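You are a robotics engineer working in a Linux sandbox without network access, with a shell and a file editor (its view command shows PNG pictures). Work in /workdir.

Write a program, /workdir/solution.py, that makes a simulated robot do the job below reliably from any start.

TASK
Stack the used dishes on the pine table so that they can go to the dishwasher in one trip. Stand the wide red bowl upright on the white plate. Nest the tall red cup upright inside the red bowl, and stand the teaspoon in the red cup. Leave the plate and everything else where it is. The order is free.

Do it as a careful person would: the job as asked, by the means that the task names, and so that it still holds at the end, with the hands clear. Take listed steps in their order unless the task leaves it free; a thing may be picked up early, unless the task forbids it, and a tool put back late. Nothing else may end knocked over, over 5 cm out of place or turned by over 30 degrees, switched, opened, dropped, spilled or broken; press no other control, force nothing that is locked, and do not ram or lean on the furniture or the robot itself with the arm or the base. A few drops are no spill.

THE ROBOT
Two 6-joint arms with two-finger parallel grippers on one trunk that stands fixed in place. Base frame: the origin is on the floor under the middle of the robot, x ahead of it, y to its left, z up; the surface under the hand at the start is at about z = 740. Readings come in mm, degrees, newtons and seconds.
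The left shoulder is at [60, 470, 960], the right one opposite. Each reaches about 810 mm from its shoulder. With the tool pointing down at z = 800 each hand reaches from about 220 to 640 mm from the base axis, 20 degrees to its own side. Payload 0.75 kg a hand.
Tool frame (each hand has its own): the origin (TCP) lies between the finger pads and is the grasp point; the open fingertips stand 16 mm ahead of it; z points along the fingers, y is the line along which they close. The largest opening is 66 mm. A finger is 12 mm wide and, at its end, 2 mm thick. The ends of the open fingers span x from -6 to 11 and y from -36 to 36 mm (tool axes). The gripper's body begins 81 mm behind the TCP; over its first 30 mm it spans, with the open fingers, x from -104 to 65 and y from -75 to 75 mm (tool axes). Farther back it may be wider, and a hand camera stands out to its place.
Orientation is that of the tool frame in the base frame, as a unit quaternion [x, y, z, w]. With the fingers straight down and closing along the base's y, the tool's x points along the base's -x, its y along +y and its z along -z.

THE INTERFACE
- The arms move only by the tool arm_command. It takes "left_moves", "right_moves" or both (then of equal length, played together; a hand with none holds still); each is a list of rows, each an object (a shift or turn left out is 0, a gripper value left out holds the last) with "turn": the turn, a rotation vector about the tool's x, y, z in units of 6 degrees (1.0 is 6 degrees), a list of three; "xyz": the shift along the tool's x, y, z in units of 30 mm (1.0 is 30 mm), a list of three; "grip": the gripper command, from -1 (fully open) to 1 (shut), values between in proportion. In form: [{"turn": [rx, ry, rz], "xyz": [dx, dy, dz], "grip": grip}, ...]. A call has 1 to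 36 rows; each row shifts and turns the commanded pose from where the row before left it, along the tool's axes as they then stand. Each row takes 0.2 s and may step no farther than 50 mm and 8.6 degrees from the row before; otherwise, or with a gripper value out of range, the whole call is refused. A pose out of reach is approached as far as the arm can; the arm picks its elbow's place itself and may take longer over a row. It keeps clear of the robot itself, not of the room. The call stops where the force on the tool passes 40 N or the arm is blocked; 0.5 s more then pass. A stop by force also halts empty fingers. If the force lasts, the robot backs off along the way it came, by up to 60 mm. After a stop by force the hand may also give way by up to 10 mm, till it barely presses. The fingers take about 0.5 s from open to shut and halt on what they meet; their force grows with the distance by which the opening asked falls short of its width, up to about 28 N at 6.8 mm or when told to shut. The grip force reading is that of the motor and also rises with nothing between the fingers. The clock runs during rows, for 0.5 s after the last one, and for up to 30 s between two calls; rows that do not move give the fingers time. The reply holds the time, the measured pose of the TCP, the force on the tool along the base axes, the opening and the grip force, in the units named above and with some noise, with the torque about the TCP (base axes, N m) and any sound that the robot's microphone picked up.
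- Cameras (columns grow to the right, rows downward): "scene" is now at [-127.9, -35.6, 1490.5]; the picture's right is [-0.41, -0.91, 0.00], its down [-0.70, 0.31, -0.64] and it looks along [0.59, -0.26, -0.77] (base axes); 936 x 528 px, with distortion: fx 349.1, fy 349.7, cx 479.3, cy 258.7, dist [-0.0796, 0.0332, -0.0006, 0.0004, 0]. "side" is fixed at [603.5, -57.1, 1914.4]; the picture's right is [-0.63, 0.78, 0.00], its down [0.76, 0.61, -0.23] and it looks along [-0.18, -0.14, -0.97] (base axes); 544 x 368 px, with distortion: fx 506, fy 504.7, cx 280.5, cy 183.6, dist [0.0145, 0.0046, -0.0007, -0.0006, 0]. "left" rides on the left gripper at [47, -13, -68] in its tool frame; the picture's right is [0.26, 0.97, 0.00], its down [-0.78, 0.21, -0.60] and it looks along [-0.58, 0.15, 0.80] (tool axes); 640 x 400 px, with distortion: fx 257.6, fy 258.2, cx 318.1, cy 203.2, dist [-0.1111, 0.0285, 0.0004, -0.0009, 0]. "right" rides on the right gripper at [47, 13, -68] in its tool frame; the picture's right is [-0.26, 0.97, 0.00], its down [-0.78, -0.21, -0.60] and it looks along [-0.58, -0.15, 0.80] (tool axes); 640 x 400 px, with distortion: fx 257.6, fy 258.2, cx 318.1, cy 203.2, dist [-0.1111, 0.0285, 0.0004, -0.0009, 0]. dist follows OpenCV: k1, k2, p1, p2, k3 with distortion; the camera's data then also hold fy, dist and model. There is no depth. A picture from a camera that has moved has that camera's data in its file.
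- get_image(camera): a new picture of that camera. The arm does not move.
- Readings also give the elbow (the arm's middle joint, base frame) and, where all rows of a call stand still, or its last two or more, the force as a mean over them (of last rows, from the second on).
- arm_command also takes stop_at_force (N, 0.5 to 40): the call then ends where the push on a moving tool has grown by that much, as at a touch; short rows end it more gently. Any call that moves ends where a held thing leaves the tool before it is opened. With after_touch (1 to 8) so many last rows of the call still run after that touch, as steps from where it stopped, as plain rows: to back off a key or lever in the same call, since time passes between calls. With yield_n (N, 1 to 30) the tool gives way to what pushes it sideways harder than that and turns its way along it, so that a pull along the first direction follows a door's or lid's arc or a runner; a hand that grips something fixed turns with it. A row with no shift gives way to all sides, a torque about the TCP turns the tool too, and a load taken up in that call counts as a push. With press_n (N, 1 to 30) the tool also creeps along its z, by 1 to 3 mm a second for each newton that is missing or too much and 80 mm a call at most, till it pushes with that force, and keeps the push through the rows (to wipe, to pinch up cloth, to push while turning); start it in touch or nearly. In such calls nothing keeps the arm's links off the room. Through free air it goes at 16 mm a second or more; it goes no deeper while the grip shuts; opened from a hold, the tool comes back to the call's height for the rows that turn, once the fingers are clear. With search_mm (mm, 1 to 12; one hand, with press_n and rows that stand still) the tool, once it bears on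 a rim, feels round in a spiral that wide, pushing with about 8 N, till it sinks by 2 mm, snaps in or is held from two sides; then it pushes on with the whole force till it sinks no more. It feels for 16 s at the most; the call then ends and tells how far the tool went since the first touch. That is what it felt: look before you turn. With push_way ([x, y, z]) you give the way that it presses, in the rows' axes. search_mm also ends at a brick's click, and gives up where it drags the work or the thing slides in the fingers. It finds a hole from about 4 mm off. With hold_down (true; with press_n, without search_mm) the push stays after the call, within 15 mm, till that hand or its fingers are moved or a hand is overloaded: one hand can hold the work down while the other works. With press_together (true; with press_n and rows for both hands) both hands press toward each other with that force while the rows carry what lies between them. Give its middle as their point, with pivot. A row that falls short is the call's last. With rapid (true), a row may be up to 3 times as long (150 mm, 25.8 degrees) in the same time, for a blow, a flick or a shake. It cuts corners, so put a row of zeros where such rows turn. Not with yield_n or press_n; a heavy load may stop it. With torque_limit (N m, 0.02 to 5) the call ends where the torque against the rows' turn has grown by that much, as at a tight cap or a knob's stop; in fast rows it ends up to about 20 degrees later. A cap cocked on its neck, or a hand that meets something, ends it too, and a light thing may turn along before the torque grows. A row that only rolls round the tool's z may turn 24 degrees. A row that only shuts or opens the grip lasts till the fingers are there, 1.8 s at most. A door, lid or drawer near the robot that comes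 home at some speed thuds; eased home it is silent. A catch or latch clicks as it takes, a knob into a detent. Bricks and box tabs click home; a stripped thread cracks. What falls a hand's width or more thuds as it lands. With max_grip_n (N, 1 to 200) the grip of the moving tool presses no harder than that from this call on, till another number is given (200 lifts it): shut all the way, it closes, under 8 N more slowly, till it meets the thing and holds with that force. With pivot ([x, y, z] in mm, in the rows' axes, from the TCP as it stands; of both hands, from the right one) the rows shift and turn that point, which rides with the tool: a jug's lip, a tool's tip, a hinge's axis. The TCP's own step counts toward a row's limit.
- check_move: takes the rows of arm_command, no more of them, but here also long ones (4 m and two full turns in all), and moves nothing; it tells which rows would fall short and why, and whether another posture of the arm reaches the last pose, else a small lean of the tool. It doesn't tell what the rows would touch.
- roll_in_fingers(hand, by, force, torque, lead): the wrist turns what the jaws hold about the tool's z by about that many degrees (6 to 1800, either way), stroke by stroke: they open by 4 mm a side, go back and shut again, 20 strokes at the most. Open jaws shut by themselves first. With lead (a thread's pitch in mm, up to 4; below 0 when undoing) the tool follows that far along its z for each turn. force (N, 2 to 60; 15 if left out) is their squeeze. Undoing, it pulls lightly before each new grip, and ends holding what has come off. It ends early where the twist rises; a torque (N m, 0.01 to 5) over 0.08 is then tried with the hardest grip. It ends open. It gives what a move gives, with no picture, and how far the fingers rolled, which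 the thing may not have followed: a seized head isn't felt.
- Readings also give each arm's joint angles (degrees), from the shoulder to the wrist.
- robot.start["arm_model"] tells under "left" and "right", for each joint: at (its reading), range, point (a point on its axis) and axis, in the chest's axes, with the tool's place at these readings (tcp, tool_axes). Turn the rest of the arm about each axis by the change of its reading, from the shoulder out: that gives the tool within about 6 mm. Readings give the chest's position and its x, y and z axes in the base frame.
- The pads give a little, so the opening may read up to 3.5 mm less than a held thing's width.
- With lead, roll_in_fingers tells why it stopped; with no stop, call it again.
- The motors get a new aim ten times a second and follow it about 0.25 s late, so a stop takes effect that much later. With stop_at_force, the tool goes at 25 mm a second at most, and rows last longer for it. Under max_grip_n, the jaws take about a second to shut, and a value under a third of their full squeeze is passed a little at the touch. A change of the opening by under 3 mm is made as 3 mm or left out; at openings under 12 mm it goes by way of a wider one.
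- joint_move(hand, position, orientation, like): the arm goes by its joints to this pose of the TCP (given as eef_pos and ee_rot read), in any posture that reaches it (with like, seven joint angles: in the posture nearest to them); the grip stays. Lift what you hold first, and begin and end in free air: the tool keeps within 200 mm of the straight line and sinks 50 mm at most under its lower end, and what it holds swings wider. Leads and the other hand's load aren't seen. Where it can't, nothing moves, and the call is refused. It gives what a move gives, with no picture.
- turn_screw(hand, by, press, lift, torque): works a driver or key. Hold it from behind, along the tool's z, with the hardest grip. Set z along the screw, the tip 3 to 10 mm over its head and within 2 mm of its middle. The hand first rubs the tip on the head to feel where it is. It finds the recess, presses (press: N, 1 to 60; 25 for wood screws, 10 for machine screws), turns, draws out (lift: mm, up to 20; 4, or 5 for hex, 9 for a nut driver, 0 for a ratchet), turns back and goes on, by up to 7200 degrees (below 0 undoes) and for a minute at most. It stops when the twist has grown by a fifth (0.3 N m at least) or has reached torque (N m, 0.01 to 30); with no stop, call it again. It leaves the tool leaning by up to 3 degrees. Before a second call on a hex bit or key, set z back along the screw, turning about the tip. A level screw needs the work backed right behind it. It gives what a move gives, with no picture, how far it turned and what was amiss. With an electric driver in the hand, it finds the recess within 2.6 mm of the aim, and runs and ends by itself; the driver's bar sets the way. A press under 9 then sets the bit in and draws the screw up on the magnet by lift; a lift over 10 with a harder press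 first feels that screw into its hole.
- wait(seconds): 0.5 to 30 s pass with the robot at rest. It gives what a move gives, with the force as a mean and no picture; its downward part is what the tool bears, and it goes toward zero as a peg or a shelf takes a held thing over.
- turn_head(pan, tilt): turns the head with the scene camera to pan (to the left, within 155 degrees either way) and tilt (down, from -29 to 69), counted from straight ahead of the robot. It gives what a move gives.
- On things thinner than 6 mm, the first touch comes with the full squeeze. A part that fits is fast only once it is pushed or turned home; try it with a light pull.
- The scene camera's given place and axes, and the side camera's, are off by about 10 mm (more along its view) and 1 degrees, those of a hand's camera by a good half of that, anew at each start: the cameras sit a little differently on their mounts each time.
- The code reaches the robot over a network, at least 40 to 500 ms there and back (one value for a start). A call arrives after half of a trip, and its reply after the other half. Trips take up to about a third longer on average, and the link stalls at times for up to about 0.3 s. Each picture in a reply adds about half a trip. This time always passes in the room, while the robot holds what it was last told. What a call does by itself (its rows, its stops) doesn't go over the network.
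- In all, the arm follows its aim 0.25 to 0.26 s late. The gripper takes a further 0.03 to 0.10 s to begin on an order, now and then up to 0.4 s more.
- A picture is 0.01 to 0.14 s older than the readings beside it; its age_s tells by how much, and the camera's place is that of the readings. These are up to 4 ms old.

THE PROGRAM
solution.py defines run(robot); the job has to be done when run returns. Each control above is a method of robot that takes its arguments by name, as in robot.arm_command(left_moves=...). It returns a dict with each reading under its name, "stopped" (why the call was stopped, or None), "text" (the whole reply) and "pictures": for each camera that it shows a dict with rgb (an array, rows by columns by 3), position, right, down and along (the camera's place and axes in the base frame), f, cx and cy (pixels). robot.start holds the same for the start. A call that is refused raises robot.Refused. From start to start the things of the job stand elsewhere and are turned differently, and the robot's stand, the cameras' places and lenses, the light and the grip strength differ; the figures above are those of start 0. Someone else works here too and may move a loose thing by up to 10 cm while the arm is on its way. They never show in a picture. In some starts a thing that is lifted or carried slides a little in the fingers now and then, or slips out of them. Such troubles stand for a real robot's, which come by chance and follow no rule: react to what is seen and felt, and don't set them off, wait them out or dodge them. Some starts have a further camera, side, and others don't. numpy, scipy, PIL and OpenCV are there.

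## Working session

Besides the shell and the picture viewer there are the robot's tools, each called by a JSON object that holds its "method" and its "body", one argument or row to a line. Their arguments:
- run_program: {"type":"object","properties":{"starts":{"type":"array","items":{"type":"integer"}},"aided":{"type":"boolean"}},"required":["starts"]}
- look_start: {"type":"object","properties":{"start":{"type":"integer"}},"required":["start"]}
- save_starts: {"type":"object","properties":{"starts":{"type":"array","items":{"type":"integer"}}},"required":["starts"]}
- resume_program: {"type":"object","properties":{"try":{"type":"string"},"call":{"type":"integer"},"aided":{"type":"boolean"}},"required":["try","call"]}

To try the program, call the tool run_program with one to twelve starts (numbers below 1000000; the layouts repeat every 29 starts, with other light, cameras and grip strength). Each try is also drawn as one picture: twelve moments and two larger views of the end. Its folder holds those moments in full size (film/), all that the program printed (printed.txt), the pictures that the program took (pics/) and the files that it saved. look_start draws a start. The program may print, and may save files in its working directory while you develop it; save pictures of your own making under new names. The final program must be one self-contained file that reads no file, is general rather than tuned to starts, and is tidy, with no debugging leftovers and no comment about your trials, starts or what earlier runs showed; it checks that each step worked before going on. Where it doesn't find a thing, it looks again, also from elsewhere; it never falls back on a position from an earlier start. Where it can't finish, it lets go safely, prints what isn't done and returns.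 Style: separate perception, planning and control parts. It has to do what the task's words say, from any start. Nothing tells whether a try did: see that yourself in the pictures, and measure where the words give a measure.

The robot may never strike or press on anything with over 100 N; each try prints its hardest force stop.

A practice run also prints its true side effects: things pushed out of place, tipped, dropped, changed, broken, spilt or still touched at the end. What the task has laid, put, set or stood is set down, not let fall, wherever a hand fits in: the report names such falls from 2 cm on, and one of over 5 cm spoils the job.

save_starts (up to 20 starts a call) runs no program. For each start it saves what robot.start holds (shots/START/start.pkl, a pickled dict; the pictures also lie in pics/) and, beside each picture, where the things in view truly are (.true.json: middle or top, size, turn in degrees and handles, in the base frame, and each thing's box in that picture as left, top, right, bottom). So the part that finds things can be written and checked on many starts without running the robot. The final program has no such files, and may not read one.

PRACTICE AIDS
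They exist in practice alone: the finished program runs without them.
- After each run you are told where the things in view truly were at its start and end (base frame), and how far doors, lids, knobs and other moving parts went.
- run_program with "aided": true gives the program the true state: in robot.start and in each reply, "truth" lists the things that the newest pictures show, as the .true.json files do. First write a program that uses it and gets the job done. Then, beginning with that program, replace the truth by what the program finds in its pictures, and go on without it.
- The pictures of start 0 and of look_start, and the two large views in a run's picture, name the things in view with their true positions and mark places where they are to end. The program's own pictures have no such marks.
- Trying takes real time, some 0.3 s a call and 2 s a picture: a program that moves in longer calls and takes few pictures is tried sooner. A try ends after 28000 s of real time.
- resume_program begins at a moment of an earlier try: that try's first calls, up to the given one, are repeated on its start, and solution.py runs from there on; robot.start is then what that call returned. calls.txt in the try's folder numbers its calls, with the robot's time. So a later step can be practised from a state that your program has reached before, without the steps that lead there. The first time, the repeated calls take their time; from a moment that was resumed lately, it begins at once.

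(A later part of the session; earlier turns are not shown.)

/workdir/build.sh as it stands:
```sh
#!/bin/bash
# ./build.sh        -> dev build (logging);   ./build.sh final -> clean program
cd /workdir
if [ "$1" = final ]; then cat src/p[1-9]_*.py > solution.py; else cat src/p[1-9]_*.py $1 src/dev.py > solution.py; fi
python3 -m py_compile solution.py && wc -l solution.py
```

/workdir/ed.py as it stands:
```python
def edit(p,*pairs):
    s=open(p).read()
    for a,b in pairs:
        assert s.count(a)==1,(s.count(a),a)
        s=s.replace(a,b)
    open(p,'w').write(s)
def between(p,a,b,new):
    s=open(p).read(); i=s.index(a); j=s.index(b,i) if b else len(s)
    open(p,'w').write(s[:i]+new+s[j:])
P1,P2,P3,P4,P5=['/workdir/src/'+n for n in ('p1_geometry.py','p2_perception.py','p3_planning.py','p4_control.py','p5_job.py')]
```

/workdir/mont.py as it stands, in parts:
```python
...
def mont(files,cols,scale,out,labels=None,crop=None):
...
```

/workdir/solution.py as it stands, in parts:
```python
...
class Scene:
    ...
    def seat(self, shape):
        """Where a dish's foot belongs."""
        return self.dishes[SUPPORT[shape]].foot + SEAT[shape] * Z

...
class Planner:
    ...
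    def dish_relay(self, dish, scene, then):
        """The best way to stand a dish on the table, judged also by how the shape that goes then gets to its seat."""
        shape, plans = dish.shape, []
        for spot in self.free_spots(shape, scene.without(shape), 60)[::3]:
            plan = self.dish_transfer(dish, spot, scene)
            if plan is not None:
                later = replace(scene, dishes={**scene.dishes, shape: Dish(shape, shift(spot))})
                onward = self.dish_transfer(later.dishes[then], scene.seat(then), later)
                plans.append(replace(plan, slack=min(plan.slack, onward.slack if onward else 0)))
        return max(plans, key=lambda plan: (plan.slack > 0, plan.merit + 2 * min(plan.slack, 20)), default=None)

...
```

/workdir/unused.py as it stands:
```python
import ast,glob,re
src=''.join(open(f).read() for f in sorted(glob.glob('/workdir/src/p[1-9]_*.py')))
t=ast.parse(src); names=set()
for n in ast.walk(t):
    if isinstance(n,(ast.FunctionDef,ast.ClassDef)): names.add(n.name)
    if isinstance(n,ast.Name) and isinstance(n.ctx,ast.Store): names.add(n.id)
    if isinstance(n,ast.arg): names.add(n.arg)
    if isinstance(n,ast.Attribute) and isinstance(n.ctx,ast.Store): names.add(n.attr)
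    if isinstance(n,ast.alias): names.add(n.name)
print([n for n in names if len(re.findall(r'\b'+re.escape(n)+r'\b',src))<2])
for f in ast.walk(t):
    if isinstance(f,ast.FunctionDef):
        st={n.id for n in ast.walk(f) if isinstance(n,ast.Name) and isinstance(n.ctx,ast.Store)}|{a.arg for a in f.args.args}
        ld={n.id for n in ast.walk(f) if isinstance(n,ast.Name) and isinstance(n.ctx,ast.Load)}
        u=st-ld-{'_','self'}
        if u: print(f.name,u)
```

```bash
cd /workdir && python3 - <<'E'
from ed import *
edit(P3,('"""The best way to stand a dish on the table, judged also by how the shape that goes then gets to its seat."""','"""The best way to park a dish on the table, such that the dish named by then can be seated afterwards."""'))
E
./build.sh final && awk 'length>120' solution.py; python3 unused.py; cp -r src src_bak_079; cp solution.py final_079.py; cat src/p5_job.py
```

```text
2295 solution.py
['run', 'numpy']
# ======================================================================================
# The job
# ======================================================================================

ROUNDS = 20  # the most steps that are tried, repeats included
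STEPS = {BOWL: "standing the bowl on the plate", CUP: "nesting the cup upright in the bowl"}
LAST_GAP = 11.0  # at this height over its seat a dish is centred for the last time
PLUMB = 4.5  # a nested cup that leans by more is set down anew before the spoon goes in


class Job:
    def __init__(self, robot):
        self.body = Body(robot)
        self.rig, self.arms = self.body.rig, self.body.arms
        self.planner = Planner(self.rig)
        self.scene = Scene()
        self.load = None
        self.table_votes, self.table = 0, None
        self.doubted = []  # poses at which the spoon seemed to lie but was not felt
        self.head = None  # where the scene camera is, once the cameras are calibrated
        self.setbacks = 0  # rounds that have failed in a row
        self.misses = 0  # grips in a row that have not caught the lying spoon
        self.straightenings = 0
        self.spoon_let_go = self.was_unstacked = False

    def work(self):
        """Look, do the next step that is not done, and so on until all are done."""
        for _ in range(ROUNDS):
            self.planner.adapt(self.setbacks)
            try:
                self.withdraw()
                step = self.next_step()
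                if step is None:
                    print("Done: the bowl is on the plate, the cup in the bowl and the spoon in the cup.")
                    return
                step()
                self.setbacks = 0
            except Exception as trouble:  # whatever it was, the next round begins by emptying the hands safely
                print(f"Trying again: {trouble}")
                self.setbacks += 1
        self.give_up()

    def next_step(self):
        """Look at the table and tell what is to be done next, if anything."""
        if self.head is None:
            self.calibrate()
        views = self.survey()
        spoon_within = partial(self.scene.spoon_near, self.scene.dishes[PLATE].foot)
        if not self.scene.seated(BOWL):
            return self.move_spoon if spoon_within(BOWL.rim + 15) else partial(self.move_dish, BOWL)
        if not self.scene.seated(CUP):
            return partial(self.move_dish, CUP)
        if self.scene.dishes[CUP].tilt > PLUMB and self.straightenings < 2 and not self.spoon_let_go:
            self.straightenings += 1
            return partial(self.move_dish, CUP)
        if self.spoon_let_go or self.scene.spoon is None or spoon_within(PLATE.rim):  # shadows there may pass for it
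            if self.spoon_stands(views):
                return None
            self.spoon_let_go = False
            self.see_spoon(views)
        if self.setbacks >= 3 and not self.was_unstacked and (self.scene.spoon is None or spoon_within(BOWL.rim + 15)):
            return self.unstack
        self.seek_spoon(views)
        return self.move_spoon

    def give_up(self):
        """Empty the hands, take a last look and tell what is not done."""
        for attempt in range(4):
            try:
                if attempt and self.load:
                    self.let_go()
                self.withdraw()
                self.see_dishes(self.look(), (PLATE, BOWL, CUP), insist=False)
                break
            except Exception as trouble:
                print(f"Could not withdraw: {trouble}")
        last = "making sure that the spoon stands in the cup" if self.spoon_let_go else "standing the spoon in the cup"
        print("Not done: " + "; ".join([STEPS[shape] for shape in self.scene.unseated()] + [last]) + ".")

    def let_go(self):
        """Lower what is held straight down until it rests on something, and open the hand."""
        arm, sunk = self.arms[self.load.side], []
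        for _ in range(20):
            sunk.append(arm.touch_down())
            if len(sunk) > 2 and sum(sunk[-3:]) < 8:  # the joints' friction alone may stall it once or twice
                break
        arm.grip(OPENING[CUP])
        self.load = None

    # ---- Holding ---------------------------------------------------------------------

    def take_hold(self, load):
        """Shut the fingers; unless they plainly meet a rim or the spoon, open them again on the spot."""
        arm = self.arms[load.side]
        opening, self.load = arm.opening, load
        arm.grip(0)
        if not (arm.pinches() and arm.opening < THICKEST):
            arm.grip(opening)
            self.load = None
            raise Trouble(f"the {load.side} hand has no good grip")

    def holds(self):
        """Whether the load is in the hand. A thin thing may sink into the pads, so in doubt the cameras decide."""
        shape, arm = self.load.shape, self.arms[self.load.side]
        if arm.pinches():
            return True
        if shape is None:
            return find_held_spoon(self.look(), arm.pose, self.load.grip)[1] > 2 * SPOON_SEEN
        return shape in self.see_dishes(self.look()) and shape.distance(carry(self.load.grip, PINCH[None]))[0] < 6

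    def check_hold(self):
        if not self.holds():
            raise Trouble(f"the {self.load.side} hand has lost its load")

    # ---- Moving about ----------------------------------------------------------------

    def travel(self, side, joints, pace=FAST, load=None):
        arm, other = self.arms[side], self.arms[other_side(side)]
        start = arm.command - arm.trim
        if not np.allclose(joints, start, atol=1):
            path = self.planner.travel(side, start, joints, self.scene, arm.opening, other.joints, load)
            arm.trim = SAG
            arm.follow(path, pace)
        if load is None:
            arm.renew_command()

    def withdraw(self):
        """Set down whatever is held and bring both arms home with open hands, the lower one first."""
        self.part_hands()
        if self.load and (self.load.shape is None or self.holds()):  # the spoon may be there unseen
            self.put_aside(self.arms[self.load.side].pose)
        self.load = None
        for side in sorted(SIDES, key=lambda side: self.arms[side].pose[2, 3]):
            self.travel(side, self.planner.home(side))
            if self.arms[side].opening < FULL_OPENING - 3:
                self.arms[side].grip(FULL_OPENING)

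    def part_hands(self):
        """If the hands are close together, side by side or tip to tip, draw away each one that holds nothing."""
        for side, arm in self.arms.items():
            if self.load and self.load.side == side:
                continue
            other = self.arms[other_side(side)]
            gap = self.planner.apart(side, arm.joints, other.joints)
            if gap < 45 and angle_between(arm.pose[:3, 2], other.pose[:3, 2]) < 20:
                arm.step_aside()
            elif gap < 25:
                arm.back_off()

    def watch(self, plan, target, start):
        """Bring the free hand to where it sees the place of the work."""
        side = other_side(plan.side)
        joints, sweep = self.arms[side].joints, np.r_[[self.arms[plan.side].joints], plan.sweep[::3], plan.sweep[-1:]]
        self.travel(side, self.planner.lookout(side, joints, target, sweep, self.scene, self.head, [target, start]))

    # ---- Looking ---------------------------------------------------------------------

    def look(self, cameras=("scene", *SIDES)):
        return [self.body.look(camera) for camera in cameras]

    def see_dishes(self, views, needed=(), insist=True):
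        """Bring the dishes in the scene up to date; the needed ones should be in sight."""
        held = None
        if self.load and self.load.shape:
            tool = self.arms[self.load.side].pose
            held = Dish(self.load.shape, tool @ inverse(self.load.grip), (6, 6, 5))
        found = find_dishes(self.rig, views, self.scene.dishes, held, needed)
        self.scene.dishes.update(found)
        if held and held.shape in found:
            self.load.grip = inverse(found[held.shape].pose) @ self.arms[self.load.side].pose
        for shape in needed:
            if insist and shape not in found:
                raise Trouble(f"the {shape.name} is not in sight")
        return found

    def see_stack(self, views):
        """Make sure that the dishes still stand in one another. Returns the cup."""
        cup = self.see_dishes(views, [CUP])[CUP]
        if self.scene.unseated():
            raise Trouble("the stack has been disturbed")
        return cup

    def see_spoon(self, views):
        pose, score = find_spoon(views, self.table, self.scene.dishes[PLATE], self.doubted)
        self.scene.spoon = pose if score > 1.2 * SPOON_SEEN * np.sqrt(len(views)) else None

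    def calibrate(self):
        """Learn where the hands and cameras truly are, from several views of the dishes."""
        for pan in (0, 25, -25):
            self.body.turn_head(pan, HEAD_TILT)
            overview = self.body.look("scene")
            if len(self.see_dishes([overview])) == 3:
                break
        if len(self.scene.dishes) < 2:
            raise Trouble("the dishes are not in sight")
        middle = np.mean([dish.foot for dish in self.scene.dishes.values()], 0) + 40 * Z
        views = [overview]
        for side, arm in self.arms.items():
            used, other = [], self.arms[other_side(side)]
            for _ in range(3):
                if used:
                    self.travel(side, self.planner.new_viewpoint(side, middle, used, self.scene, other.joints))
                used.append(arm.joints)
                views.append(self.body.look(side))
                displacement, contrast = find_mount(views[-1], arm.kinematics.forward(arm.joints), arm.opening)
                if contrast > 0.35:
                    self.rig.learn_mount(side, displacement)
                dishes = list(self.scene.dishes.values())
                turns = [np.zeros(3), self.rig.aim(views[-1], dishes)]
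                fitted, _ = self.rig.fit([overview, views[-1]], dishes, True, turns)
                self.scene.dishes = {dish.shape: dish for dish in fitted}
            self.travel(side, self.planner.home(side))
        for view in views:
            self.rig.place(view)
        self.table_votes = witnesses(views[1:], FLOOR_PLAN, self.scene.dishes.values())
        self.head = overview.eye

    def other_views(self):
        """Fresh views from other places, one after the other; both hands stay at home between them."""
        middle = np.array([450, 0, TABLE_Z + 40])
        used = {side: [self.planner.home(side)] for side in SIDES}
        for side, across in zip(SIDES * 3, (150, -150, -50, 50, 300, -300)):
            used[side].append(self.planner.new_viewpoint(side, middle + across * Y, used[side], self.scene,
                                                         self.arms[other_side(side)].joints))
            self.travel(side, used[side][-1])
            view = self.body.look(side)
            self.travel(side, self.planner.home(side))
            yield view

    def survey(self):
        """Find the dishes, the table, the spoon if it shows, and the other things. Returns the views."""
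        views = self.look()
        elsewhere = self.other_views()
        while len(self.see_dishes(views, (PLATE, BOWL, CUP), insist=False)) < 3:
            views.append(next(elsewhere, None))
            if views[-1] is None:
                raise Trouble("not all dishes are in sight")
        dishes = self.scene.dishes.values()
        self.table_votes = self.table_votes + witnesses(views, FLOOR_PLAN, dishes)
        self.table = find_table(*self.table_votes, dishes)
        self.scene.clutter = find_clutter(views, self.table, dishes)
        self.scene.spots = FLOOR_PLAN[::4, ::4][(self.table[::4, ::4] > 90) & (FLOOR_PLAN[::4, ::4, 0] < 650)]
        self.see_spoon(views)
        return views

    def seek_spoon(self, views):
        """Add views from other places for as long as the spoon does not show."""
        elsewhere = self.other_views()
        while self.scene.spoon is None:
            views.append(next(elsewhere, None))
            if views[-1] is None:
                raise Trouble("the spoon is not in sight")
            self.see_spoon(views)

    def spoon_stands(self, views):
        """Look into the cup from above. What the hands see from there is added to the views."""
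        for side, joints in self.planner.views_into(self.scene.dishes[CUP], self.scene):
            self.travel(side, joints)
            overview, top_view = self.look(("scene", side))
            views.append(top_view)
            cup = self.see_stack([overview, top_view])
            self.travel(side, self.planner.home(side))
            cover = floor_cover(top_view, cup)
            if cover is not None and cover > 0.1:
                return True
        return False

    # ---- Dishes ----------------------------------------------------------------------

    def move_dish(self, shape):
        if shape is BOWL and self.scene.rests_in(CUP, BOWL):
            return self.move_aside(CUP)
        dish, seat = self.scene.dishes[shape], self.scene.seat(shape)
        plan = self.planner.dish_transfer(dish, seat, self.scene)
        if plan is None or plan.slack < 8 + 6 * self.setbacks:  # it may go better in two legs
            relay = self.planner.dish_relay(dish, self.scene, shape)
            if relay is not None and (plan is None or relay.slack > plan.slack + 4):
                return self.move_aside(shape, relay)
        if plan is None:
            return self.make_way(shape)
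        self.watch(plan, seat + 0.6 * shape.height * Z, dish.foot + 40 * Z)
        self.take_dish(shape, plan)
        self.seat_dish(shape, plan.goal @ plan.grip)

    def make_way(self, shape):
        """No hand can take a dish; if the cup is in the arm's way to it, stand the cup elsewhere."""
        plan = None if shape is CUP else self.planner.dish_relay(self.scene.dishes[CUP], self.scene, shape)
        if plan is None or plan.slack <= 0:
            raise Trouble(f"no hand can take the {shape.name}")
        self.move_aside(CUP, plan)

    def move_aside(self, shape, plan=None):
        """Stand a dish on the table, where it can well be taken again."""
        dish = self.scene.dishes[shape]
        plan = plan or self.planner.dish_relay(dish, self.scene, shape)
        if plan is None:
            raise Trouble(f"no hand can take the {shape.name}")
        self.watch(plan, plan.goal[:3, 3] + 0.6 * shape.height * Z, dish.foot + 40 * Z)
        self.take_dish(shape, plan)
        self.stand_dish(plan.goal[:3, 3], plan.goal @ plan.grip)

    def unstack(self):
        """Clear the plate, since the bowl may cover the spoon."""
        for shape in (CUP, BOWL):
            self.move_aside(shape)
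            self.withdraw()
            self.survey()
        self.was_unstacked, self.doubted = True, []

    def take_dish(self, shape, plan):
        arm = self.arms[plan.side]

        def checked(tolerance):
            """The pose that the dish will take in the fingers, after another look."""
            before = self.scene.dishes[shape].pose
            dish = self.see_dishes(self.look(("scene", plan.side)), [shape])[shape]
            if dish.moved_from(before) > tolerance:
                raise Trouble(f"the {shape.name} has moved")
            return dish.pose @ plan.tipping

        standoff = self.scene.dishes[shape].pose @ plan.tipping @ plan.standoff
        self.travel(plan.side, self.rig.joints_for(plan.side, standoff))
        pose = checked(20)
        arm.grip(OPENING[shape])
        arm.reach(pose @ plan.standoff, tolerance=4)
        arm.reach(pose @ plan.grip, tolerance=3.5)
        pose = checked(10)
        arm.settle(pose @ plan.grip, tolerance=3)
        self.take_hold(Load(plan.side, shape, inverse(pose) @ arm.pose))
        arm.reach(shift(20 * Z) @ arm.pose, tolerance=6)

    def carry_dish(self, pose):
        arm, other = self.arms[self.load.side], self.arms[other_side(self.load.side)]
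        start = arm.pose @ inverse(self.load.grip)
        arm.follow(self.planner.carry_route(self.load, start, pose, self.scene, other.joints), STEADY)

    def seat_dish(self, shape, aim):
        """Carry the held dish over its support, looking again at every stop, and set it down."""
        support, arm = SUPPORT[shape], self.arms[self.load.side]
        for stop in range(10):
            self.check_hold()
            dish = self.see_dishes(self.look(), [shape, support])[shape]
            if support in SUPPORT and not self.scene.seated(support):
                raise Trouble(f"the {support.name} has left its place")
            seat = self.scene.seat(shape)
            aside, height = np.hypot(*(dish.foot - seat)[:2]), (dish.foot - seat)[2]
            far = aside > 18 or dish.tilt > 15
            goal = self.planner.dish_landing(self.load, seat, self.scene, aim, HOVER[shape] if far else 0)
            aim = goal @ self.load.grip
            if far:
                self.carry_dish(shift(HOVER[shape] * Z) @ goal)
            elif height > LAST_GAP + 6 or max(aside, dish.tilt) > 1.5 + 0.1 * PLAY[shape] + 0.3 * max(stop - 4, 0):
                if height > 3 * LAST_GAP:
                    arm.reach(shift(height * Z) @ aim, tolerance=4)
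                arm.reach(shift(max(height / 4, LAST_GAP) * Z) @ aim, tolerance=1.5)
            elif support is PLATE:
                return self.set_dish_down(goal)
            else:  # a press on the bowl's sloping wall would tip it
                arm.reach(shift(min(2 + 2 * aside - height, 0) * Z) @ arm.pose, CREEP, tries=2)
                return self.release_dish()
        raise Trouble(f"the {shape.name} does not come to rest over the {support.name}")

    def set_dish_down(self, goal):
        """Lower the held dish by feel onto something flat."""
        shape, arm = self.load.shape, self.arms[self.load.side]
        for slack in (4, 6, 9):
            arm.touch_down()
            self.check_hold()
            dish = self.see_dishes(self.look(), [shape])[shape]
            if dish.foot[2] - goal[2, 3] < slack:
                return self.release_dish()
        raise Trouble(f"the {shape.name} does not go down")

    def release_dish(self):
        shape, grip, arm = self.load.shape, self.load.grip, self.arms[self.load.side]
        arm.grip(OPENING[shape])
        self.load = None
        arm.rise_to(arm.pose @ inverse(grip) @ shift(APPROACH * rim_way(shape, grip)) @ grip)

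    def put_aside(self, aim):
        """Set the held thing down on a free part of the table, with the tool near its aim."""
        side, shape = self.load.side, self.load.shape
        self.travel(other_side(side), self.planner.home(other_side(side)))
        if shape:
            return self.stand_dish(self.planner.free_spots(shape, self.scene.without(shape), 60), aim)
        goal = self.planner.table_landing(self.load, self.scene, aim)
        if goal is None:
            return self.let_go()
        self.lay_spoon(goal)

    def stand_dish(self, spots, aim):
        """Stand the held dish on the table, at the spot that keeps the tool nearest to its aim."""
        shape, arm = self.load.shape, self.arms[self.load.side]
        for height in (30, 10):
            self.check_hold()
            self.see_dishes(self.look(), [shape], insist=False)
            goal = self.planner.dish_landing(self.load, spots, self.scene, aim, height)
            aim = goal @ self.load.grip
            if height > 10:
                self.carry_dish(shift(height * Z) @ goal)
            arm.reach(shift(height * Z) @ aim, tolerance=3)
        self.set_dish_down(goal)

    # ---- The spoon -------------------------------------------------------------------

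    def move_spoon(self):
        """Stand the spoon in the cup; if it lies badly for that, or the stack is not ready, lay it elsewhere."""
        insertions = {side: self.planner.insertions(side, self.scene) for side in SIDES}
        by_throat = self.planner.spoon_relocation(self.scene, insertions, THROAT) if self.misses % 2 else None
        direct = None if by_throat or self.scene.unseated() else self.planner.spoon_pickup(self.scene, insertions)
        plan = by_throat or direct or self.planner.spoon_relocation(self.scene, insertions, NECK)
        self.doubted.append(self.scene.spoon)
        if plan is None:
            raise Trouble("no hand can take the spoon")
        self.take_spoon(plan)
        rolled = self.arms[plan.side].opening < EDGEWISE
        if rolled:
            self.load.grip = self.seen_grip(self.look())
        if direct is None:
            return self.put_aside(plan.goal @ plan.grip) if rolled else self.lay_spoon(plan.goal)
        onward = self.hand_over(insertions[other_side(plan.side)])
        self.watch(onward, self.scene.dishes[CUP].foot + CUP.height * Z, self.scene.dishes[CUP].foot + 240 * Z)
        self.stand_spoon(onward.goal)

    def take_spoon(self, plan):
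        arm, plate = self.arms[plan.side], self.scene.dishes[PLATE]
        cramped = headroom(self.scene.spoon @ plan.grip, self.scene, FULL_OPENING) < 15
        if cramped:
            arm.grip(SPOON_OPENING)
        self.travel(plan.side, self.rig.joints_for(plan.side, self.scene.spoon @ plan.standoff))
        pose, score = confirm_spoon(self.look([plan.side]), self.scene.spoon, plate, 21)
        if score < SPOON_SEEN:
            raise Trouble("the spoon does not lie as it seemed to")
        if self.planner.table_merit(plan.side, (pose @ plan.grip)[None], self.scene) < -4:
            raise Trouble("the spoon has moved")
        if not cramped:
            arm.grip(40)
        arm.reach(shift(14 * Z) @ pose @ plan.grip, tolerance=3)
        pose, closer_score = confirm_spoon(self.look([plan.side]), pose, plate, 3)
        if closer_score < 0.6 * score:
            raise Trouble("the spoon has moved")
        arm.grip(SPOON_OPENING)
        arm.reach(shift(8 * Z) @ pose @ plan.grip, tolerance=3)
        arm.touch_down()
        arm.ease_off()
        deeper = max((pose @ plan.grip - arm.pose)[2, 3], 0)  # under a propped spoon the tips find the table lower down
        self.misses += 1
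        self.take_hold(Load(plan.side, None, shift(-deeper * Z) @ plan.grip))
        self.misses, self.doubted = 0, []
        arm.line(spoon_lift(pose, self.scene.dishes[BOWL]) @ arm.pose, SLOW)
        self.check_hold()

    def carry_spoon(self, pose):
        side = self.load.side
        self.travel(side, self.rig.joints_for(side, pose @ self.load.grip), STEADY, self.load)

    def lay_spoon(self, goal):
        arm, grip = self.arms[self.load.side], self.load.grip
        self.carry_spoon(shift(45 * Z) @ goal)
        arm.reach(shift(12 * Z) @ goal @ grip, tolerance=4)
        arm.touch_down()
        arm.ease_off()
        arm.grip(SPOON_OPENING)
        self.load = None
        arm.rise_to(shift(50 * Z) @ arm.pose)

    def seen_grip(self, views):
        arm = self.arms[self.load.side]
        return find_pinch(views, arm.pose, self.load.grip, arm.opening > EDGEWISE)

    def hand_over(self, insertions):
        """Pass the spoon to the other hand, which takes it by the handle. Returns that hand's plan."""
        giver, taker = self.arms[self.load.side], self.arms[other_side(self.load.side)]
        pose, plan = self.planner.handover(self.load, giver.pose @ inverse(self.load.grip), insertions, self.scene)
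        if plan is None:
            raise Trouble("the spoon cannot be handed over")
        self.carry_spoon(pose)
        self.check_hold()
        taker.grip(HANDOVER_OPENING)
        self.travel(taker.side, self.rig.joints_for(taker.side, giver.pose @ inverse(self.load.grip) @ plan.standoff))
        self.check_hold()
        before, self.load.grip = self.load.grip, self.seen_grip(self.look())
        if angle_between(before[:3, 1], self.load.grip[:3, 1]) > 50 or hands_gap(self.load.grip, plan.grip) < 6:
            raise Trouble("the spoon has shifted in the fingers")
        pose = giver.pose @ inverse(self.load.grip)
        taker.close_in(pose @ plan.standoff, pose @ plan.grip, tolerance=2.5)
        taker.grip(0)
        if not (taker.pinches() and taker.opening < 2 * EDGEWISE):  # while both hold it, it may sit askew
            raise Trouble(f"the {taker.side} hand has missed the handle")
        self.load = Load(taker.side, None, inverse(pose) @ taker.pose)
        giver.back_off()
        self.check_hold()
        self.load.grip = self.seen_grip(self.look())
        return plan

    def spoon_landing(self):
        """Look at the cup and at how the spoon hangs. Returns its grip and where to let it go."""
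        side, arm = self.load.side, self.arms[self.load.side]
        views = self.look()
        self.see_stack(views)
        for grip in (self.seen_grip([view for view in views if view.camera != side]), self.load.grip):
            goal = self.planner.cup_landing(replace(self.load, grip=grip), self.scene, arm.pose)
            if goal is not None:
                return grip, goal
        raise Trouble(f"the {side} hand cannot bring the spoon into the cup")

    def stand_spoon(self, goal):
        """Carry the held spoon over the cup, centre its tip, and lower it in."""
        arm = self.arms[self.load.side]
        self.carry_spoon(over_cup(self.scene.dishes[CUP], goal))
        for _ in range(5):
            self.check_hold()
            grip, goal = self.spoon_landing()
            hover = over_cup(self.scene.dishes[CUP], goal) @ grip
            miss = np.linalg.norm(np.subtract(*carry(np.array([hover, arm.pose]) @ inverse(grip), SPOON_TIP[None])))
            if miss > 40:
                self.carry_spoon(hover @ inverse(self.load.grip))
                continue
            arm.reach(hover, tolerance=3)
            if miss < 14:
                break
        else:
            raise Trouble("the spoon does not come to rest over the cup")
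        self.check_hold()
        self.spoon_let_go = True
        arm.reach(shift(20 * Z) @ goal @ grip, tolerance=2.5)
        arm.reach(goal @ grip, CREEP, tries=2)
        arm.grip(SPOON_RELEASE)
        self.load = None
        arm.rise_to(shift(60 * Z) @ arm.pose)


def run(robot):
    Job(robot).work()
```

{"method": "run_program", "body": {
  "starts": [6000,6001,6002,6003,6004,6005,6006,6007,6008,6009,6010,6011]
}}

```text
start 6000: the program ran to its end; ended at 271 s after 181 calls; force stops 0; side effects: none; picture: runs/079_start6000/film.png
truly, at the start (base frame, mm): red bowl middle [694.0, -168.0, 785.0], turned -7.0 degrees; side plate middle [429.0, -20.0, 750.0], turned -145.0 degrees; red cup middle [558.0, -289.0, 813.0], turned -6.0 degrees; teaspoon middle [670.0, 214.0, 747.0], turned 95.0 degrees
truly, at the end (base frame, mm): red bowl middle [431.0, -20.0, 791.0], turned -2.0 degrees; side plate middle [429.0, -20.0, 750.0], turned -145.0 degrees; red cup middle [428.0, -23.0, 839.0], turned -9.0 degrees; teaspoon middle [420.0, -30.0, 838.0], turned 63.0 degrees
Done: the bowl is on the plate, the cup in the bowl and the spoon in the cup.

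start 6001: the program ran to its end; ended at 212 s after 176 calls; force stops 0; side effects: none; picture: runs/079_start6001/film.png
truly, at the start (base frame, mm): red bowl middle [593.0, -115.0, 785.0], turned -1.0 degrees; side plate middle [309.0, -184.0, 750.0], turned -90.0 degrees; red cup middle [442.0, -392.0, 813.0], turned 66.0 degrees; teaspoon middle [353.0, 57.0, 747.0], turned 59.0 degrees
truly, at the end (base frame, mm): red bowl middle [310.0, -183.0, 791.0], turned 41.0 degrees; side plate middle [309.0, -184.0, 750.0], turned -90.0 degrees; red cup middle [310.0, -183.0, 840.0], turned 66.0 degrees; teaspoon middle [324.0, -188.0, 839.0], turned 178.0 degrees
Done: the bowl is on the plate, the cup in the bowl and the spoon in the cup.

start 6002: the program ran to its end; ended at 244 s after 194 calls; force stops 0; side effects: none; picture: runs/079_start6002/film.png
truly, at the start (base frame, mm): red bowl middle [617.0, 172.0, 785.0], turned -137.0 degrees; side plate middle [312.0, 38.0, 750.0], turned 88.0 degrees; red cup middle [541.0, -93.0, 813.0], turned -37.0 degrees; teaspoon middle [272.0, 359.0, 747.0], turned -88.0 degrees
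truly, at the end (base frame, mm): red bowl middle [312.0, 37.0, 791.0], turned -171.0 degrees; side plate middle [312.0, 38.0, 750.0], turned 88.0 degrees; red cup middle [312.0, 36.0, 840.0], turned -39.0 degrees; teaspoon middle [305.0, 30.0, 838.0], turned 42.0 degrees
Trying again: the bowl has moved
Done: the bowl is on the plate, the cup in the bowl and the spoon in the cup.

start 6003: the program ran to its end; ended at 213 s after 169 calls; force stops 0; side effects: none; picture: runs/079_start6003/film.png
truly, at the start (base frame, mm): red bowl middle [544.0, -100.0, 785.0], turned -105.0 degrees; side plate middle [333.0, -312.0, 750.0], turned -75.0 degrees; red cup middle [590.0, -322.0, 813.0], turned -136.0 degrees; teaspoon middle [269.0, -46.0, 747.0], turned -169.0 degrees
truly, at the end (base frame, mm): red bowl middle [331.0, -312.0, 791.0], turned -74.0 degrees; side plate middle [333.0, -312.0, 750.0], turned -75.0 degrees; red cup middle [331.0, -312.0, 840.0], turned -150.0 degrees; teaspoon middle [316.0, -321.0, 838.0], turned 4.0 degrees
Done: the bowl is on the plate, the cup in the bowl and the spoon in the cup.

start 6004: the program ran to its end; ended at 378 s after 241 calls; force stops 0; side effects: none; picture: runs/079_start6004/film.png
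truly, at the start (base frame, mm): red bowl middle [632.0, 217.0, 785.0], turned -43.0 degrees; side plate middle [328.0, 75.0, 750.0], turned 107.0 degrees; red cup middle [478.0, -157.0, 813.0], turned -155.0 degrees; teaspoon middle [297.0, 295.0, 747.0], turned 36.0 degrees
truly, at the end (base frame, mm): red bowl middle [329.0, 73.0, 791.0], turned -84.0 degrees; side plate middle [328.0, 75.0, 750.0], turned 107.0 degrees; red cup middle [329.0, 73.0, 840.0], turned -157.0 degrees; teaspoon middle [339.0, 64.0, 839.0], turned 119.0 degrees
Done: the bowl is on the plate, the cup in the bowl and the spoon in the cup.

start 6005: the program ran to its end; ended at 214 s after 179 calls; force stops 0; side effects: none; picture: runs/079_start6005/film.png
truly, at the start (base frame, mm): red bowl middle [587.0, -100.0, 785.0], turned -85.0 degrees; side plate middle [320.0, -115.0, 750.0], turned 180.0 degrees; red cup middle [499.0, -239.0, 813.0], turned 36.0 degrees; teaspoon middle [277.0, 72.0, 747.0], turned 88.0 degrees
truly, at the end (base frame, mm): red bowl middle [318.0, -115.0, 791.0], turned -150.0 degrees; side plate middle [320.0, -115.0, 750.0], turned 180.0 degrees; red cup middle [317.0, -116.0, 840.0], turned 38.0 degrees; teaspoon middle [323.0, -124.0, 839.0], turned 143.0 degrees
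Done: the bowl is on the plate, the cup in the bowl and the spoon in the cup.

start 6006: the program ran to its end; ended at 231 s after 199 calls; force stops 0; side effects: none; picture: runs/079_start6006/film.png
truly, at the start (base frame, mm): red bowl middle [587.0, 52.0, 785.0], turned 122.0 degrees; side plate middle [287.0, 4.0, 750.0], turned -162.0 degrees; red cup middle [497.0, -200.0, 813.0], turned 109.0 degrees; teaspoon middle [319.0, 227.0, 747.0], turned -10.0 degrees
truly, at the end (base frame, mm): red bowl middle [288.0, -1.0, 791.0], turned 80.0 degrees; side plate middle [287.0, 4.0, 750.0], turned -162.0 degrees; red cup middle [288.0, -1.0, 840.0], turned 117.0 degrees; teaspoon middle [303.0, -8.0, 838.0], turned 126.0 degrees
Trying again: the bowl has moved
Done: the bowl is on the plate, the cup in the bowl and the spoon in the cup.

start 6007: the program ran to its end; ended at 217 s after 185 calls; force stops 0; side effects: none; picture: runs/079_start6007/film.png
truly, at the start (base frame, mm): red bowl middle [489.0, 107.0, 785.0], turned 139.0 degrees; side plate middle [331.0, -159.0, 750.0], turned 99.0 degrees; red cup middle [629.0, -206.0, 813.0], turned 81.0 degrees; teaspoon middle [325.0, 164.0, 747.0], turned 133.0 degrees
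truly, at the end (base frame, mm): red bowl middle [333.0, -161.0, 791.0], turned 140.0 degrees; side plate middle [331.0, -159.0, 750.0], turned 99.0 degrees; red cup middle [333.0, -161.0, 840.0], turned 83.0 degrees; teaspoon middle [325.0, -154.0, 837.0], turned -32.0 degrees
Done: the bowl is on the plate, the cup in the bowl and the spoon in the cup.

start 6008: the program ran to its end; ended at 215 s after 172 calls; force stops 0; side effects: none; picture: runs/079_start6008/film.png
truly, at the start (base frame, mm): red bowl middle [531.0, -80.0, 785.0], turned 25.0 degrees; side plate middle [317.0, -145.0, 750.0], turned -86.0 degrees; red cup middle [481.0, -330.0, 813.0], turned -36.0 degrees; teaspoon middle [484.0, 187.0, 747.0], turned 12.0 degrees
truly, at the end (base frame, mm): red bowl middle [316.0, -145.0, 791.0], turned 43.0 degrees; side plate middle [317.0, -145.0, 750.0], turned -86.0 degrees; red cup middle [316.0, -146.0, 840.0], turned -43.0 degrees; teaspoon middle [318.0, -162.0, 839.0], turned 65.0 degrees
Done: the bowl is on the plate, the cup in the bowl and the spoon in the cup.

start 6009: the program ran to its end; ended at 242 s after 168 calls; force stops 0; side effects: none; picture: runs/079_start6009/film.png
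truly, at the start (base frame, mm): red bowl middle [540.0, 51.0, 785.0], turned -143.0 degrees; side plate middle [288.0, -202.0, 750.0], turned 105.0 degrees; red cup middle [485.0, -192.0, 813.0], turned -59.0 degrees; teaspoon middle [276.0, 181.0, 747.0], turned -159.0 degrees
truly, at the end (base frame, mm): red bowl middle [289.0, -204.0, 791.0], turned -140.0 degrees; side plate middle [288.0, -202.0, 750.0], turned 105.0 degrees; red cup middle [289.0, -204.0, 840.0], turned -51.0 degrees; teaspoon middle [301.0, -209.0, 839.0], turned 171.0 degrees
Done: the bowl is on the plate, the cup in the bowl and the spoon in the cup.

start 6010: the program ran to its end; ended at 224 s after 182 calls; force stops 0; side effects: none; picture: runs/079_start6010/film.png
truly, at the start (base frame, mm): red bowl middle [589.0, -18.0, 785.0], turned -56.0 degrees; side plate middle [330.0, -145.0, 750.0], turned 85.0 degrees; red cup middle [524.0, -364.0, 813.0], turned -60.0 degrees; teaspoon middle [320.0, 210.0, 747.0], turned -62.0 degrees
truly, at the end (base frame, mm): red bowl middle [329.0, -146.0, 791.0], turned -7.0 degrees; side plate middle [330.0, -145.0, 750.0], turned 85.0 degrees; red cup middle [329.0, -147.0, 840.0], turned -59.0 degrees; teaspoon middle [325.0, -161.0, 838.0], turned 44.0 degrees
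Done: the bowl is on the plate, the cup in the bowl and the spoon in the cup.

start 6011: the program ran to its end; ended at 224 s after 184 calls; force stops 0; side effects: none; picture: runs/079_start6011/film.png
truly, at the start (base frame, mm): red bowl middle [613.0, 156.0, 785.0], turned -160.0 degrees; side plate middle [361.0, -16.0, 750.0], turned -95.0 degrees; red cup middle [592.0, -277.0, 813.0], turned 63.0 degrees; teaspoon middle [349.0, 278.0, 747.0], turned 18.0 degrees
truly, at the end (base frame, mm): red bowl middle [364.0, -18.0, 791.0], turned -172.0 degrees; side plate middle [361.0, -16.0, 750.0], turned -95.0 degrees; red cup middle [363.0, -19.0, 839.0], turned 64.0 degrees; teaspoon middle [354.0, -19.0, 838.0], turned 34.0 degrees
Trying again: the bowl has moved
Done: the bowl is on the plate, the cup in the bowl and the spoon in the cup.
```

View /workdir/runs/079_start6004/film.png

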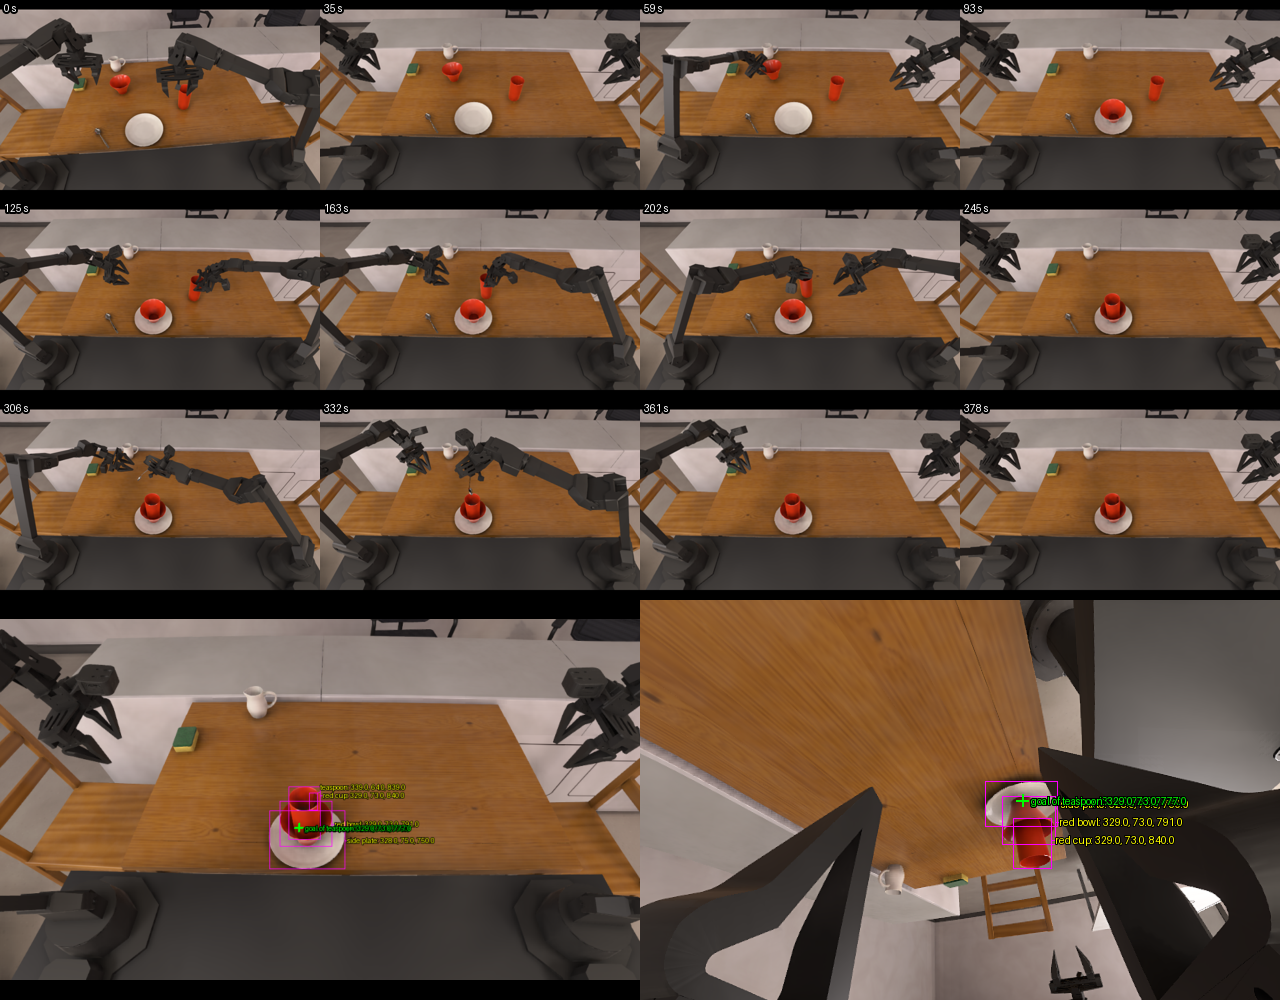

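```bash
cd /workdir && ls runs/079_start6004 runs/079_start6004/film; cat mont.py; cat runs/079_start6004/printed.txt; grep -c "" runs/079_start6004/calls.txt; grep -il "left the tool" runs/079_*/calls.txt; df -h . | tail -1
```

```text
runs/079_start6004:
calls.txt
film
film.png
pics
printed.txt
solution.py

runs/079_start6004/film:
00_0s.png
01_35s.png
02_59s.png
03_93s.png
04_125s.png
05_163s.png
06_202s.png
07_245s.png
08_306s.png
09_332s.png
10_361s.png
11_378s.png
import sys,cv2,numpy as np
def mont(files,cols,scale,out,labels=None,crop=None):
    ims=[]
    for k,f in enumerate(files):
        im=cv2.imread(f) if isinstance(f,str) else f
        if crop: im=im[crop[1]:crop[3],crop[0]:crop[2]]
        im=cv2.resize(im,None,fx=scale,fy=scale,interpolation=cv2.INTER_AREA if scale<1 else cv2.INTER_CUBIC)
        if labels: cv2.putText(im,str(labels[k]),(4,16),0,0.55,(0,255,255),2)
        ims.append(im)
    h=max(i.shape[0] for i in ims); w=max(i.shape[1] for i in ims)
    rows=-(-len(ims)//cols)
    M=np.zeros((rows*h,cols*w,3),np.uint8)
    for k,i in enumerate(ims): M[k//cols*h:k//cols*h+i.shape[0],k%cols*w:k%cols*w+i.shape[1]]=i
    cv2.imwrite(out,M)
Done: the bowl is on the plate, the cup in the bowl and the spoon in the cup.
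241
/dev/vda        252G   22G   60G  27% /
```

```bash
cd /workdir && python3 - <<'E'
import glob
from mont import mont
fs=[sorted(glob.glob(d+'/film/*.png'))[-1] for d in sorted(glob.glob('runs/079_*'))]
import cv2
print(cv2.imread(fs[0]).shape)
mont(fs,3,0.9,'v/a.png',[f.split('/')[1][9:] for f in fs],crop=(200,120,800,440))
E
head -20 runs/079_start6000/calls.txt | cut -c1-200; grep -ih "stop\|left the\|thud" runs/079_*/calls.txt | cut -c1-200 | head
```

```text
(400, 640, 3)
1 3.3 s arm_command
2 6.5 s arm_command
3 8.0 s turn_head
4 8.2 s get_image
5 8.9 s get_image
6 13.8 s arm_command
7 14.0 s get_image
8 17.4 s arm_command
9 17.6 s get_image
10 21.3 s arm_command
11 21.5 s get_image
12 25.8 s arm_command
13 26.1 s get_image
14 28.7 s arm_command
15 28.9 s get_image
16 33.2 s arm_command
17 33.5 s get_image
18 33.9 s get_image
19 34.3 s get_image
20 43.3 s arm_command
```

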